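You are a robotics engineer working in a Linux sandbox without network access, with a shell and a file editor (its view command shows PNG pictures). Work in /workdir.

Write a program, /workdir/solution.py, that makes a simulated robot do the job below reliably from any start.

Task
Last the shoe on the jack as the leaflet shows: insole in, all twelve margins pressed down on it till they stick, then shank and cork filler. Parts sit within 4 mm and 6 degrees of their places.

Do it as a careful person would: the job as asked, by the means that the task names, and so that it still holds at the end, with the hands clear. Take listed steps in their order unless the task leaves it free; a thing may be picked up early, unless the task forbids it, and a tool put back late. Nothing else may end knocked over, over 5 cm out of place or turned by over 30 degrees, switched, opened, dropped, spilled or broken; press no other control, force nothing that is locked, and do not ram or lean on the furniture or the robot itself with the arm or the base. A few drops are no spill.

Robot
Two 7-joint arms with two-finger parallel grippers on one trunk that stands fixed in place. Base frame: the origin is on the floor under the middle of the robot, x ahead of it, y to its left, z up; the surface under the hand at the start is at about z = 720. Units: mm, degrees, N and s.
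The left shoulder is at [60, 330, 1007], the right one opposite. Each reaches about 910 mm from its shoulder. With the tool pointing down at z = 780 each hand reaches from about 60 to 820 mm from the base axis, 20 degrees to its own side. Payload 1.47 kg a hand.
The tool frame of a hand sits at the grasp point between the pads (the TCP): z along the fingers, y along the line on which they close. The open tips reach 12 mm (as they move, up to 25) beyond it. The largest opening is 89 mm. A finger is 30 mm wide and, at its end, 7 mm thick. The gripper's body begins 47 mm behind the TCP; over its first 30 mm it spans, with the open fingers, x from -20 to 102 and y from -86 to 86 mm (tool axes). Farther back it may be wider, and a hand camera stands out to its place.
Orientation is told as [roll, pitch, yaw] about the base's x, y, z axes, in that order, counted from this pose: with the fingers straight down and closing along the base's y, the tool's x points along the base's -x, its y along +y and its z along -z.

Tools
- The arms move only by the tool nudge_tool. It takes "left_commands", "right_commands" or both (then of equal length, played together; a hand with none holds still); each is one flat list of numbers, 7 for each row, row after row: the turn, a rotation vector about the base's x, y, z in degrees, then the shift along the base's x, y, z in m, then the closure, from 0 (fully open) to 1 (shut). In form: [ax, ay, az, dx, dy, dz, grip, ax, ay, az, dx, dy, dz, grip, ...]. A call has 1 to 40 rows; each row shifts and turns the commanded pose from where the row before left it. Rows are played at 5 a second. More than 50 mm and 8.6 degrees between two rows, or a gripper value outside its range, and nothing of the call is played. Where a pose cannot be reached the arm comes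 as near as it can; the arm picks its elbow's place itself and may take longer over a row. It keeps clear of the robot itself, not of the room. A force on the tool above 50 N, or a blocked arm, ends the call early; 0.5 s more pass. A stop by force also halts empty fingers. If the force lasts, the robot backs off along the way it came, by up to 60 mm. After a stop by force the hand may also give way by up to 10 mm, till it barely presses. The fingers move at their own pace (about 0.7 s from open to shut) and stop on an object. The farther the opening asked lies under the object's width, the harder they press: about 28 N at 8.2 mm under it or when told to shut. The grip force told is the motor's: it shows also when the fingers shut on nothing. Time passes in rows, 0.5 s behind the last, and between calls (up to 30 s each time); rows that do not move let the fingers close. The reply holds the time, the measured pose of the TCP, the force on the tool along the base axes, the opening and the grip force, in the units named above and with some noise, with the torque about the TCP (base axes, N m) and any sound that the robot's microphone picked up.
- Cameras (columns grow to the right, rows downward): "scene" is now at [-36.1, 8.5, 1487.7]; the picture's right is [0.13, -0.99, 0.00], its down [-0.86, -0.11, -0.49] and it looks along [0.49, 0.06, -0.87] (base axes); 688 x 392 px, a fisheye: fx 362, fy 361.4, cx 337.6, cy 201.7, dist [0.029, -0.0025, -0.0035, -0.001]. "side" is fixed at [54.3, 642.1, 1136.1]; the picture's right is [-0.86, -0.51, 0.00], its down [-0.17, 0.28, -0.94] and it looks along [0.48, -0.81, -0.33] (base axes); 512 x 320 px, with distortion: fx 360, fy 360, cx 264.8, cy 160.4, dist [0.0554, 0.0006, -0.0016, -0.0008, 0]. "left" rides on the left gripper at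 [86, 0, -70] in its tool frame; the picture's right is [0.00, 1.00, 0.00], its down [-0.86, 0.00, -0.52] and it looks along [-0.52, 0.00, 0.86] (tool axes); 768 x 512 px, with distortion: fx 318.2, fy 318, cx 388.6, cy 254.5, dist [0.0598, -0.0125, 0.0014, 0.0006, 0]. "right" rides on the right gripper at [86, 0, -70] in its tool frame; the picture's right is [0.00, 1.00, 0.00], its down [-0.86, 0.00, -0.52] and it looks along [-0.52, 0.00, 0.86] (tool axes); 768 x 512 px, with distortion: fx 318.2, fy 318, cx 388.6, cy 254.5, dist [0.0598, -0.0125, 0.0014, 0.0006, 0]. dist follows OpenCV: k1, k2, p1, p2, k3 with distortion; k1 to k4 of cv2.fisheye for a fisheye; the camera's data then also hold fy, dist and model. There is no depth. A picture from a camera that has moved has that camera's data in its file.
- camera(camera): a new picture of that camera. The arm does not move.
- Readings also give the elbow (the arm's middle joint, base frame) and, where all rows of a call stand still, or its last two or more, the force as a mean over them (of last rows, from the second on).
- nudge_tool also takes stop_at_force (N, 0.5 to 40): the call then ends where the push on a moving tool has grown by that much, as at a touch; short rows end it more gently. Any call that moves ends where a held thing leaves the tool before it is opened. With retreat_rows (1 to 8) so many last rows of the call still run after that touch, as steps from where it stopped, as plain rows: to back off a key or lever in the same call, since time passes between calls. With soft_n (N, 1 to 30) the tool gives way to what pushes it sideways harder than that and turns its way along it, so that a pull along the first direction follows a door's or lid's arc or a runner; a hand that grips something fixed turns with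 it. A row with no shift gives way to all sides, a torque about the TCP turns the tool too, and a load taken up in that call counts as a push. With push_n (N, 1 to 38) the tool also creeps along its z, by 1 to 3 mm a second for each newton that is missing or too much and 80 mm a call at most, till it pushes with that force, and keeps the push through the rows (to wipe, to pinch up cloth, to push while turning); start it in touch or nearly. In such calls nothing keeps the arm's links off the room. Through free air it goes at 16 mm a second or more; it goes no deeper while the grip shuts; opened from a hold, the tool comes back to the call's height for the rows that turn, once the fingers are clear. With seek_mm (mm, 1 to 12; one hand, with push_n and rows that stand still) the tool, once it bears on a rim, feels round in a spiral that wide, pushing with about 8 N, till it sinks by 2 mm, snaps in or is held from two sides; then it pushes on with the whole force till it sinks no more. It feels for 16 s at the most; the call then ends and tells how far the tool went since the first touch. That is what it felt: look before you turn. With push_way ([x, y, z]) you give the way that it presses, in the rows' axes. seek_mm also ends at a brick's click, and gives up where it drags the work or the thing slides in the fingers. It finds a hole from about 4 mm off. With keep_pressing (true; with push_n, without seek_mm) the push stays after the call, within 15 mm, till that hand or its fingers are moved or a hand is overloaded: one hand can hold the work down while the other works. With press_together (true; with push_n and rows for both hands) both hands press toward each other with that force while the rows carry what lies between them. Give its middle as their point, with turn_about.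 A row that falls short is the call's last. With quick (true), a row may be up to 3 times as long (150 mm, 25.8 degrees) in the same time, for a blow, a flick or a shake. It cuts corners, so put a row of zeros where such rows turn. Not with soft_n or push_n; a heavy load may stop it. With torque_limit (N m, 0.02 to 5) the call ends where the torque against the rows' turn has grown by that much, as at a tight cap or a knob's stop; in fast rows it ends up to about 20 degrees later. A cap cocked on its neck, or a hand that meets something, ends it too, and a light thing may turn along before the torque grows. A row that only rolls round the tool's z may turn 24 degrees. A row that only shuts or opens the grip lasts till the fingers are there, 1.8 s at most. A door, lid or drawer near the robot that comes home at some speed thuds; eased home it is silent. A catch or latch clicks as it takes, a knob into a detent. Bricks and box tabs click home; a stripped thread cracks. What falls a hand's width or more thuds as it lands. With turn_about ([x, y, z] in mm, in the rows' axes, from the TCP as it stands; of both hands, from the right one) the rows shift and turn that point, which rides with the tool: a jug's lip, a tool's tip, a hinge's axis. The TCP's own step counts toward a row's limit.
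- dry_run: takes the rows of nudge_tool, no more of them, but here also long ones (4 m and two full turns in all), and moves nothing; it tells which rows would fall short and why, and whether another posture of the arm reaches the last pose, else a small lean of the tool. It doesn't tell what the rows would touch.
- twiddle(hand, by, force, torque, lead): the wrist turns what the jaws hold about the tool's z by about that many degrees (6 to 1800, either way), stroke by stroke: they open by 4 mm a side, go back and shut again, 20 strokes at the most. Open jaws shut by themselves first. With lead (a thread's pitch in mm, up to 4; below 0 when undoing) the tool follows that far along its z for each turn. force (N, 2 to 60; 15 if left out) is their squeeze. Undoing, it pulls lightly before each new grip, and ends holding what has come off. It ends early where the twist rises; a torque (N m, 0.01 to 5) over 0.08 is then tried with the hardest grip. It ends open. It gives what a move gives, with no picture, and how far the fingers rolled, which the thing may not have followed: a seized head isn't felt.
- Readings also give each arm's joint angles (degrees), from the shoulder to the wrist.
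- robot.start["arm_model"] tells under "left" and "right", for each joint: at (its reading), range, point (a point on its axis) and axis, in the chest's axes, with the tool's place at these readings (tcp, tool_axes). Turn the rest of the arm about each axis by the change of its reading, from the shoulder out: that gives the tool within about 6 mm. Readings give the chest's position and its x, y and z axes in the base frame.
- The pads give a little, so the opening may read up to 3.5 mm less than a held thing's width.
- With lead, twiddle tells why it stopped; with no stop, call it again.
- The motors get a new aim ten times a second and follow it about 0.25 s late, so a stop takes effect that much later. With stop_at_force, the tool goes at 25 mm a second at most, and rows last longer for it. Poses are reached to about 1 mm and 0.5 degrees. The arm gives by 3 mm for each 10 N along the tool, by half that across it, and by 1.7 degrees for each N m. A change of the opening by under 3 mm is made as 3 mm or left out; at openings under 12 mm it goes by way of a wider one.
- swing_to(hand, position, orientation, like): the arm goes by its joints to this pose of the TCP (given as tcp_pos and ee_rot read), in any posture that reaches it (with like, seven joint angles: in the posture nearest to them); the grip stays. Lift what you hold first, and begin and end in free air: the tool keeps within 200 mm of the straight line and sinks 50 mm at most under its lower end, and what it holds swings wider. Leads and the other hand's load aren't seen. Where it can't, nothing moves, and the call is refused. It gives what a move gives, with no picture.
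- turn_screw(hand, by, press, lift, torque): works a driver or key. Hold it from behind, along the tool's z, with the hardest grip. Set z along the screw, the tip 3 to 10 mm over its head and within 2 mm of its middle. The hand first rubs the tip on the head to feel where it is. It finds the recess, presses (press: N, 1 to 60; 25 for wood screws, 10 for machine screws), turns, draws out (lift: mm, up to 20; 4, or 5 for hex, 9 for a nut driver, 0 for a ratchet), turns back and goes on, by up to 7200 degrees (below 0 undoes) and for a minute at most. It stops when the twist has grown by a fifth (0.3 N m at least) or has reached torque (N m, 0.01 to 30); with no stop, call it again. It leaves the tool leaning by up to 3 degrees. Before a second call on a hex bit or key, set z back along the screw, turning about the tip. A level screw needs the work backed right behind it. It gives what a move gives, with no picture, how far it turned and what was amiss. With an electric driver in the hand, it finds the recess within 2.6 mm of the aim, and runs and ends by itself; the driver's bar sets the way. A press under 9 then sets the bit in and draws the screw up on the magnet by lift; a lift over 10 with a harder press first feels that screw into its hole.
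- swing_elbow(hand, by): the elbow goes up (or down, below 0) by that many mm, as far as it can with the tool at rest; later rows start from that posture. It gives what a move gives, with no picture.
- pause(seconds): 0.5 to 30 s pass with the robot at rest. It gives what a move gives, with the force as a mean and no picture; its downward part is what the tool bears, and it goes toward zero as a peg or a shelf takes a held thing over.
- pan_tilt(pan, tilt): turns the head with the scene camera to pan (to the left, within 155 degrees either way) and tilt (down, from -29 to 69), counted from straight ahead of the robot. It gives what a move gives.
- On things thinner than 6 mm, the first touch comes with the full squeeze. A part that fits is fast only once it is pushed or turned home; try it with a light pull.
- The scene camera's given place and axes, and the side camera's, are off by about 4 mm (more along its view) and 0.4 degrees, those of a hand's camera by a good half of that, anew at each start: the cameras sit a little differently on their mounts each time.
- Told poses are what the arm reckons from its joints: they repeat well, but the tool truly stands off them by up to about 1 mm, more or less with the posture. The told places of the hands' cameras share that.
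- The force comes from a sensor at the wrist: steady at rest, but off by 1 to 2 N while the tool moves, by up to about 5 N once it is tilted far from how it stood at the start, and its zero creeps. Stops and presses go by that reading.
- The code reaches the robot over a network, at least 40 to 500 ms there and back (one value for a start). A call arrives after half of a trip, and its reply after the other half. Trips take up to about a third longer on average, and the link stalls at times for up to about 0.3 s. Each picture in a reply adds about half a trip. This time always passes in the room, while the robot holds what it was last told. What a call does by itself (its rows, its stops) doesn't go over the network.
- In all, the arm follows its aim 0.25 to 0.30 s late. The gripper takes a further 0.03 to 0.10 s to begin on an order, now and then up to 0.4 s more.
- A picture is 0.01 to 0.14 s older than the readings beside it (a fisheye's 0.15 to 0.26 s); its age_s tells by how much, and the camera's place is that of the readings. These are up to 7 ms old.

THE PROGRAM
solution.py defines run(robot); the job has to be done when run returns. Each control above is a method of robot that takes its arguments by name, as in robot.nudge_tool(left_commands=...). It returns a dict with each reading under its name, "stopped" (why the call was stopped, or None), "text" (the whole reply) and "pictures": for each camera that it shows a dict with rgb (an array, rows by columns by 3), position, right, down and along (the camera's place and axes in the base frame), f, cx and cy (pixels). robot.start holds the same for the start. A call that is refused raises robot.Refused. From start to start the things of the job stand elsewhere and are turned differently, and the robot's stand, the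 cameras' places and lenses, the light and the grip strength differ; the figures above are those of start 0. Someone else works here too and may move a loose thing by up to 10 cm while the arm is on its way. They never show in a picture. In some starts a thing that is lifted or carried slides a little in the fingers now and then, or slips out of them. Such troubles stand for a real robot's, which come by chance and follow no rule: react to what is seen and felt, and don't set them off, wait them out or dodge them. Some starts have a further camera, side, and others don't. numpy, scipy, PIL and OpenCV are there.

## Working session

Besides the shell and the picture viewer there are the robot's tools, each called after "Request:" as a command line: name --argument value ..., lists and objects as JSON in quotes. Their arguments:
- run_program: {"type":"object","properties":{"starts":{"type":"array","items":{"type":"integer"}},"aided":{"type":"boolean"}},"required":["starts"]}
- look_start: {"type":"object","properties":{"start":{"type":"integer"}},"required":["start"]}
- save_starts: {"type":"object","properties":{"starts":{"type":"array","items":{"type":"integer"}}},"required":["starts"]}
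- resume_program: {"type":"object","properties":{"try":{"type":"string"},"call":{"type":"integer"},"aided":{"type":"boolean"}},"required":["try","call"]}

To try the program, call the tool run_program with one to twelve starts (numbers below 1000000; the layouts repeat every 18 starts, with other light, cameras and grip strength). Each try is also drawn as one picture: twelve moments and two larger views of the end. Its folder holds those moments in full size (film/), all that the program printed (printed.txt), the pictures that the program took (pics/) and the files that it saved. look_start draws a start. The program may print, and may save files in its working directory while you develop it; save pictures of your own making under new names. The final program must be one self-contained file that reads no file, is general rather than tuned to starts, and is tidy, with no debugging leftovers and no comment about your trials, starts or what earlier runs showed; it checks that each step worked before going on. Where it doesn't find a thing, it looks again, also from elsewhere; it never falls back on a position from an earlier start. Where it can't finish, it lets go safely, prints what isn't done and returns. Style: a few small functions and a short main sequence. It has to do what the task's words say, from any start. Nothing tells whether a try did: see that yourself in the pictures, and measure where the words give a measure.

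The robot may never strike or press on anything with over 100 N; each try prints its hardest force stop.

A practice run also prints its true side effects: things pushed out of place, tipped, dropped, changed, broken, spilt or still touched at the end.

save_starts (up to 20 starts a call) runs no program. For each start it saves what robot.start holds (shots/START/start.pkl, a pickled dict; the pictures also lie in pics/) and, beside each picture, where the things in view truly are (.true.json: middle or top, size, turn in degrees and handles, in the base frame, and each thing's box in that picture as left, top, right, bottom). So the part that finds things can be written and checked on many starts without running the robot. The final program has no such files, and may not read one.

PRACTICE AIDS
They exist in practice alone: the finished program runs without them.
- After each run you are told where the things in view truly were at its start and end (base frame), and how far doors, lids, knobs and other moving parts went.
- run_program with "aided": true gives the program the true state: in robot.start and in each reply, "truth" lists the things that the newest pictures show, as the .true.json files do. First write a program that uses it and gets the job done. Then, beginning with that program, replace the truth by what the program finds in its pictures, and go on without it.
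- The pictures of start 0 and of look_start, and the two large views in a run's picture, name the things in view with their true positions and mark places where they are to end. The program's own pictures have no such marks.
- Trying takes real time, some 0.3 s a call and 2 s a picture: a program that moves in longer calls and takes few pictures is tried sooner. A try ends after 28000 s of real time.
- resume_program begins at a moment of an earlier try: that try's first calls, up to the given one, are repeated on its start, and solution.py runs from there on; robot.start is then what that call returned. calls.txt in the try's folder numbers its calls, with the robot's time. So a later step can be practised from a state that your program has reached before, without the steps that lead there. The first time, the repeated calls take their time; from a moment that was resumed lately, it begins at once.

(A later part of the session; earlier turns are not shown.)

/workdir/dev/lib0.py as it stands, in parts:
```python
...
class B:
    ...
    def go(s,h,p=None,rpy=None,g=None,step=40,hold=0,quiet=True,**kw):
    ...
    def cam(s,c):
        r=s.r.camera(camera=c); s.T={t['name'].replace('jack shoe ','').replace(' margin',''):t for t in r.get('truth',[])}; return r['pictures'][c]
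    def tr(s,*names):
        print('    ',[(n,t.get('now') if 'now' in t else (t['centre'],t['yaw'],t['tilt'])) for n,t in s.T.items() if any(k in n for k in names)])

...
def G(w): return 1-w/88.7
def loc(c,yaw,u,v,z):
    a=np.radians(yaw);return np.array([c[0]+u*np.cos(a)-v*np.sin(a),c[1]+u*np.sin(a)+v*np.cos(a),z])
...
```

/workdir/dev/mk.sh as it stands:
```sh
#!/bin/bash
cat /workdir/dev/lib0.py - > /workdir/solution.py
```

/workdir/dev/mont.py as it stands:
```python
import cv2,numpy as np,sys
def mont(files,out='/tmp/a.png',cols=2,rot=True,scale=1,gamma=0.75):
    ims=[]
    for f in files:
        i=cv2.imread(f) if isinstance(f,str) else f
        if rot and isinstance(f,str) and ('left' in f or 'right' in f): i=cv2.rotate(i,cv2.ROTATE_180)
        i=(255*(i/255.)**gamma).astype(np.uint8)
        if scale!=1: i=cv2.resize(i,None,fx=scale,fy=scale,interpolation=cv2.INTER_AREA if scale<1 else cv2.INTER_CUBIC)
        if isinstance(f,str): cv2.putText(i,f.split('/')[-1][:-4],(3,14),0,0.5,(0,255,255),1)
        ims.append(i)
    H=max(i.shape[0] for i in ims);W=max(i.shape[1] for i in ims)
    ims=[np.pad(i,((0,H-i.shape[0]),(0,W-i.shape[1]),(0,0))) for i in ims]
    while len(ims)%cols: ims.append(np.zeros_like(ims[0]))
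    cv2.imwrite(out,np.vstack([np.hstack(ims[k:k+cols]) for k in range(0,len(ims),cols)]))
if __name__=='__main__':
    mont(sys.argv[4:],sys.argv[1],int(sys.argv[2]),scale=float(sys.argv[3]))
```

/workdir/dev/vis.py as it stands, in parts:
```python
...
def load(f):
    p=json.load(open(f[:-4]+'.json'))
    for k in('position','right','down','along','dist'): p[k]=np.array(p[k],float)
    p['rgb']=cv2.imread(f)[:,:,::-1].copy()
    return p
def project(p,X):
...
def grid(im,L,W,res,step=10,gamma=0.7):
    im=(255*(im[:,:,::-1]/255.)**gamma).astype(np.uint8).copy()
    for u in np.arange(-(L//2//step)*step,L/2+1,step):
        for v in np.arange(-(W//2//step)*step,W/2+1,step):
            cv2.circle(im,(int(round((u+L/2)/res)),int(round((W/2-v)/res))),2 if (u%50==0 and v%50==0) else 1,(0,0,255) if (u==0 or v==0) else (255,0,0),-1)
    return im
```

Request:
run_program --starts '[0]'

```text
start 0: the program ran to its end; ended at 44 s after 25 calls; force stops 0; side effects: none; picture: runs/010_start0/film.png
truly, at the start (base frame, mm): riveted insole board middle [416.0, 131.0, 754.0], turned -17.0 degrees; wooden shank middle [392.0, -185.0, 752.0], turned 19.0 degrees; cork filler middle [531.0, -137.0, 752.0], turned 19.0 degrees; jack shoe inner waist margin middle [443.0, 8.0, 848.0], turned to 102.0 degrees (shut 0.0, open 102.0); jack shoe inner ball margin middle [512.0, 22.0, 849.0], turned to 102.0 degrees (shut 0.0, open 102.0); jack shoe inner quarter margin middle [379.0, 9.0, 847.0], turned to 102.0 degrees (shut 0.0, open 102.0); jack shoe inner heel corner margin middle [334.0, 6.0, 847.0], turned to 102.0 degrees (shut 0.0, open 102.0); jack shoe inner toe margin middle [575.0, 14.0, 847.0], turned to 102.0 degrees (shut 0.0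, open 102.0); jack shoe heel back margin middle [316.0, -25.0, 847.0], turned to 102.0 degrees (shut 0.0, open 102.0); jack shoe outer waist margin middle [443.0, -65.0, 847.0], turned to 102.0 degrees (shut 0.0, open 102.0); jack shoe outer quarter margin middle [378.0, -61.0, 846.0], turned to 102.0 degrees (shut 0.0, open 102.0); jack shoe outer heel corner margin middle [334.0, -55.0, 847.0], turned to 102.0 degrees (shut 0.0, open 102.0); insole rest middle [416.0, 131.0, 735.0], turned -17.0 degrees; jack shoe outer ball margin middle [514.0, -74.0, 848.0], turned to 102.0 degrees (shut 0.0, open 102.0); jack shoe toe tip margin middle [608.0, -22.0, 846.0], turned to 102.0 degrees (shut 0.0, open 102.0); jack shoe outer toe margin middle [575.0, -58.0, 847.0], turned to 102.0 degrees (shut 0.0, open 102.0)
truly, at the end (base frame, mm): riveted insole board middle [416.0, 131.0, 754.0], turned -17.0 degrees; wooden shank middle [392.0, -185.0, 752.0], turned 19.0 degrees; cork filler middle [531.0, -137.0, 752.0], turned 19.0 degrees; insole rest middle [416.0, 131.0, 735.0], turned -17.0 degrees; jack shoe inner waist margin middle [443.0, 8.0, 848.0], turned to 102.0 degrees (shut 0.0, open 102.0); jack shoe inner ball margin middle [512.0, 22.0, 849.0], turned to 102.0 degrees (shut 0.0, open 102.0); jack shoe inner quarter margin middle [379.0, 9.0, 847.0], turned to 102.0 degrees (shut 0.0, open 102.0); jack shoe inner heel corner margin middle [334.0, 6.0, 847.0], turned to 102.0 degrees (shut 0.0, open 102.0); jack shoe inner toe margin middle [575.0, 14.0, 847.0], turned to 102.0 degrees (shut 0.0, open 102.0); jack shoe outer quarter margin middle [378.0, -61.0, 846.0], turned to 102.0 degrees (shut 0.0, open 102.0); jack shoe outer waist margin middle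 [443.0, -65.0, 847.0], turned to 102.0 degrees (shut 0.0, open 102.0); jack shoe outer heel corner margin middle [334.0, -55.0, 847.0], turned to 102.0 degrees (shut 0.0, open 102.0); jack shoe heel back margin middle [316.0, -25.0, 847.0], turned to 102.0 degrees (shut 0.0, open 102.0); jack shoe outer ball margin middle [514.0, -74.0, 848.0], turned to 102.0 degrees (shut 0.0, open 102.0); jack shoe toe tip margin middle [608.0, -22.0, 846.0], turned to 102.0 degrees (shut 0.0, open 102.0); filler rest middle [468.0, -159.0, 735.0], turned 19.0 degrees
truly, parts that move: jack shoe inner waist margin turns from 0 (shut) to 102 (open) degrees: 102 at the start, 102 to 102 on the way, 102 at the end; jack shoe inner ball margin turns from 0 (shut) to 102 (open) degrees: 102 at the start, 102 to 102 on the way, 102 at the end; jack shoe inner quarter margin turns from 0 (shut) to 102 (open) degrees: 102 at the start, 102 to 102 on the way, 102 at the end; jack shoe inner heel corner margin turns from 0 (shut) to 102 (open) degrees: 102 at the start, 102 to 102 on the way, 102 at the end; jack shoe inner toe margin turns from 0 (shut) to 102 (open) degrees: 102 at the start, 102 to 102 on the way, 102 at the end; jack shoe heel back margin turns from 0 (shut) to 102 (open) degrees: 102 at the start, 102 to 102 on the way, 102 at the end; jack shoe outer waist margin turns from 0 (shut) to 102 (open) degrees: 102 at the start, 102 to 102 on the way, 102 at the end; jack shoe outer quarter margin turns from 0 (shut) to 102 (open) degrees: 102 at the start, 102 to 102 on the way, 102 at the end
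 t 3.1 [449.8, 60.1, 999.4] [0.2, -0.2, 89.9] F [0.2, 0.0, -0.2] M [0.01, 0.04, 0.01] w 88.7 0.1  
 t 7.9 [419.8, -160.3, 1060.3] [90.0, -0.1, 24.7] F [0.6, 0.1, -0.6] M [0.12, 0.03, 0.03] w 88.7 0.0  
 t 9.6 [449.6, 59.9, 999.5] [0.1, -0.1, 89.8] F [0.0, -0.2, 0.1] M [0.02, 0.0, 0.0] w 88.7 0.0  
 t 12.0 [449.6, 59.9, 999.6] [0.1, -0.1, 89.8] F [0.0, -0.2, -0.1] M [0.03, -0.01, 0.0] w 64.0 0.2  
 t 14.4 [449.6, 59.9, 999.6] [0.1, -0.1, 89.8] F [0.0, -0.1, 0.0] M [0.0, -0.01, 0.01] w 30.0 0.0  
 t 16.8 [449.6, 59.9, 999.6] [0.1, -0.1, 89.8] F [0.0, 0.0, 0.1] M [0.0, -0.01, 0.0] w 8.0 0.0  
 t 20.5 [449.9, 59.8, 999.6] [-0.1, 0.1, -0.2] F [0.3, 0.1, -0.1] M [-0.03, 0.06, 0.01] w 64.0 0.0  
 t 30.6 [229.7, -25.1, 860.1] [-0.4, -29.9, 0.0] F [-0.3, -0.2, 0.0] M [0.05, -0.04, 0.02] w 88.7 0.2  
 t 37.2 [428.4, -199.6, 860.1] [60.1, -0.1, 0.3] F [0.5, -0.2, -0.4] M [0.08, 0.02, 0.06] w 88.7 0.1  
 t 43.3 [430.0, 200.3, 859.3] [-60.0, 0.0, -0.3] F [-0.2, 0.6, -0.5] M [-0.11, -0.01, 0.03] w 88.7 0.1
```

```bash
cd /workdir && cat >> dev/vis.py <<'E'
def plane(p,o,e1,e2,L,W,res):
    u=np.arange(-L/2,L/2+1e-6,res);v=-np.arange(-W/2,W/2+1e-6,res)
    U,V=np.meshgrid(u,v);X=np.array(o)+U[...,None]*np.array(e1)+V[...,None]*np.array(e2)
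    q=project(p,X).astype(np.float32)
    return cv2.remap(p['rgb'],q[...,0],q[...,1],cv2.INTER_CUBIC)
E
python3 - <<'E'
import sys,glob;sys.path.insert(0,'dev')
from vis import *
from mont import mont
R=sorted(glob.glob('runs/010_start0/pics/*right.png'))[1:];Lf=sorted(glob.glob('runs/010_start0/pics/*left.png'))[1:]
ims=[grid(plane(load(f),[449.6,60,1049.6],[1,0,0],[0,0,1],200,200,.4),200,200,.4,gamma=0.6) for f in R[:5]]
ims.append(grid(plane(load(R[5]),[350,-25,800],[0,-1,0],[0,0,1],200,200,.4),200,200,.4,gamma=0.6))
mont(ims,'/tmp/a.png',3,gamma=1)
ims=[grid(plane(load(R[6]),[462.5,-60,800],[1,0,0],[0,0,1],360,160,.4),360,160,.4,gamma=0.6),grid(plane(load(Lf[0]),[462.5,10,800],[1,0,0],[0,0,1],360,160,.4),360,160,.4,gamma=0.6)]
mont(ims,'/tmp/b.png',1,gamma=1)
E
```

```text
(no output)
```

View /tmp/a.png

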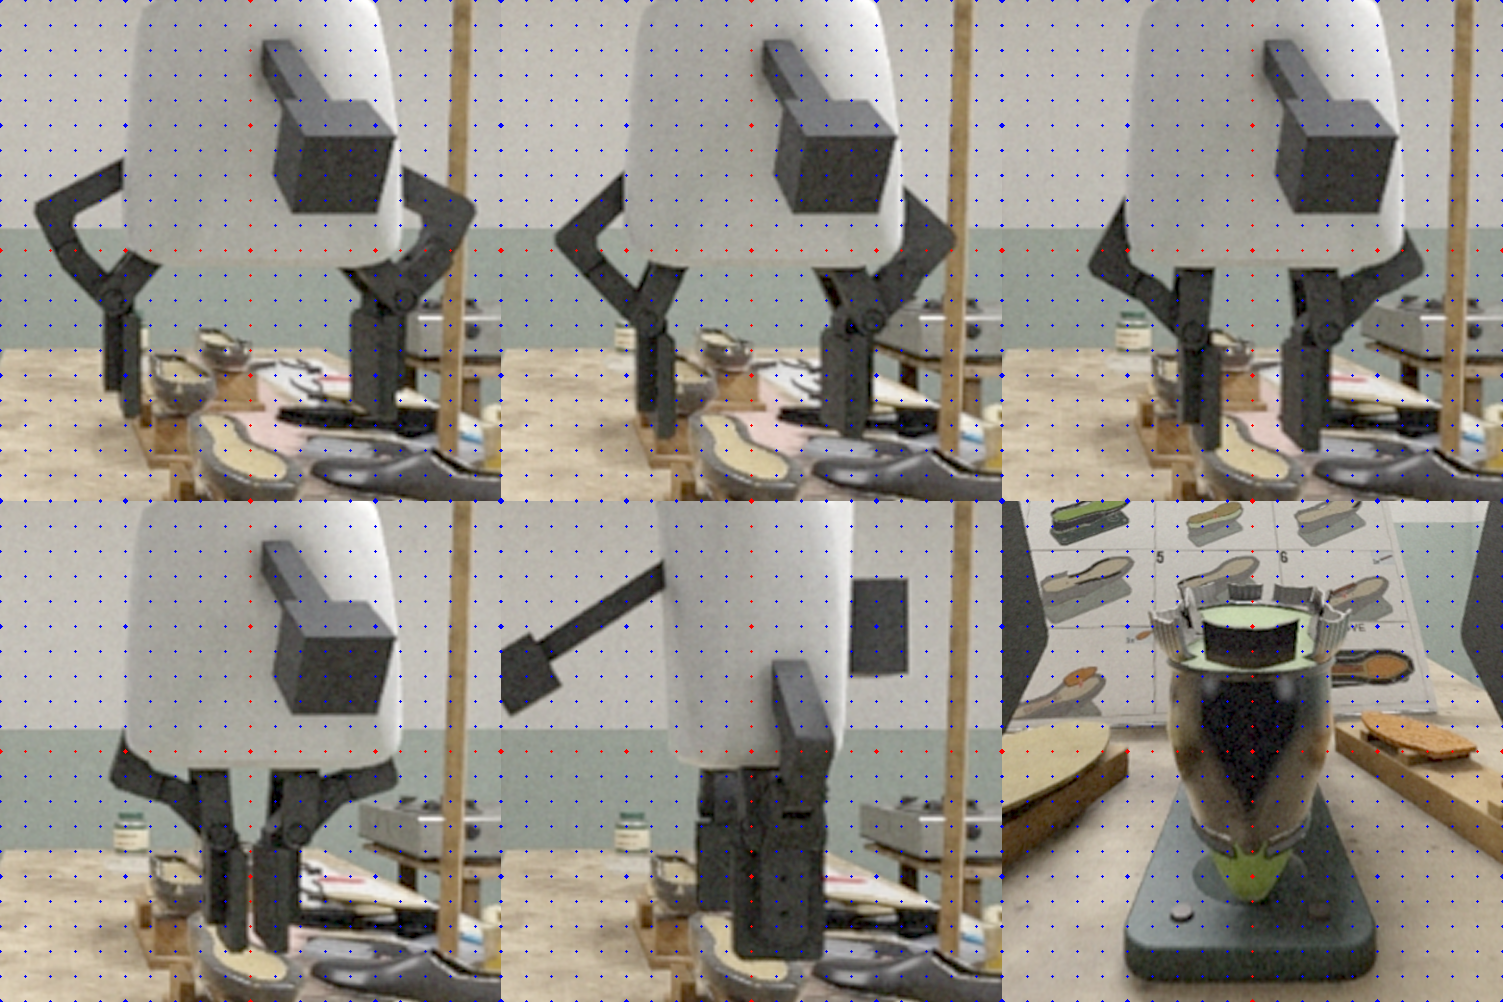

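View /tmp/b.png

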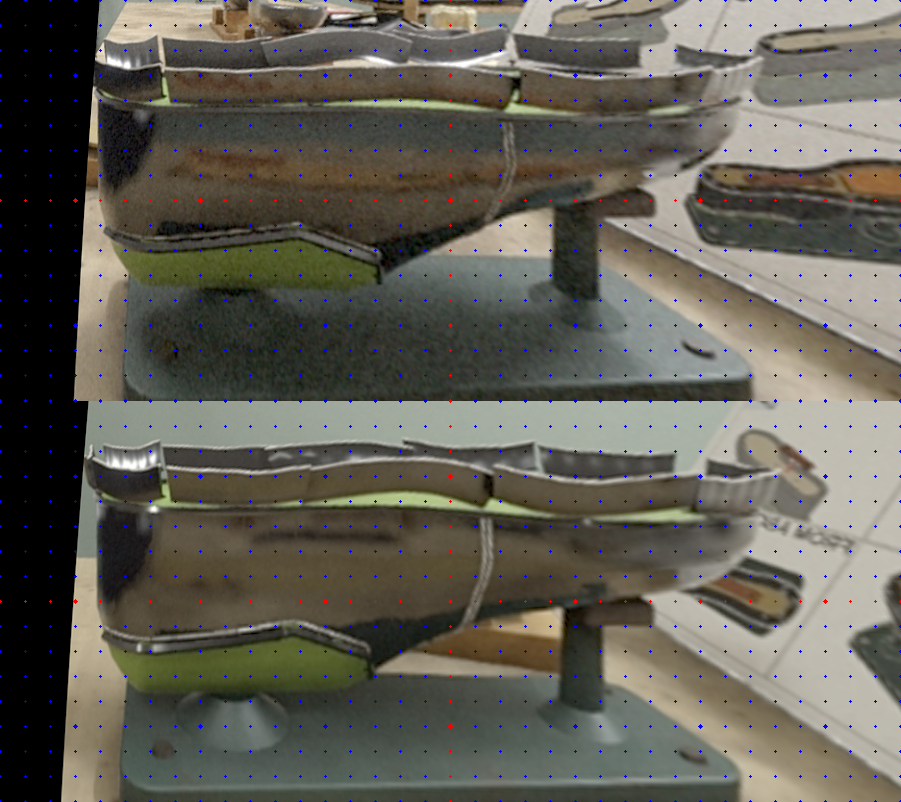

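```bash
cd /workdir && dev/mk.sh <<'E'
def rel(b,h,n):
    b.cam(h); t=b.T.get(n)
    if t is None: print('   unseen',n); return
    p=np.array(b.last[h+'_tcp_pos']); y=b.last[h+'_ee_rot'][2]
    d=np.array(t['centre'])-p; d=loc((0,0),-y,d[0],d[1],d[2])
    print('   ',n[:6],'t',b.last['t'],np.round(d,1),round(t['yaw']-y,1),t['tilt'],'w',b.last[h+'_gripper_width'],b.last[h+'_finger_force'])
def carry(b,h,n,p,y,wopen,wshut,z):
    b.go(h,[p[0],p[1],830],[0,0,y],g=G(wopen)); b.cam(h); b.tr(n)
    b.go(h,[p[0],p[1],z+5],step=15,stop_at_force=8); b.go(h,[p[0],p[1],z],step=1,stop_at_force=3)
    b.go(h,g=G(wshut),hold=4); rel(b,h,n)
    b.go(h,[p[0],p[1],920],step=20); rel(b,h,n)
    for k in range(2):
        if b.last['stopped']: break
        b.go(h,[460,0,920],[0,0,0],step=20,hold=10); rel(b,h,n)
        if b.last['stopped']: break
        b.go(h,[p[0],p[1],920],[0,0,y],step=20,hold=10); rel(b,h,n)
    b.go(h,[p[0],p[1],z+12],[0,0,y],step=20,stop_at_force=8);b.go(h,[p[0],p[1],z+1],step=2,stop_at_force=3); rel(b,h,n)
    b.go(h,g=G(wopen),hold=3); b.go(h,[p[0],p[1],950]); b.go(h,[330,350 if h=='left' else -350,1050],[0,0,0])
def run(robot):
    b=B(robot)
    T={t['name']:t for t in robot.start['truth']}
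    b.go('right',[330,-350,1050])
    t=T['riveted insole board']
    carry(b,'left','riveted insole board',loc(t['centre'],t['yaw'],-2,-3.2,0),t['yaw'],16,0,753.9+25.2)
    t=T['cork filler']
    carry(b,'right','cork filler',loc(t['centre'],t['yaw'],-12,0,0),t['yaw'],62,39,744+22.8)
E
```

```text
(no output)
```

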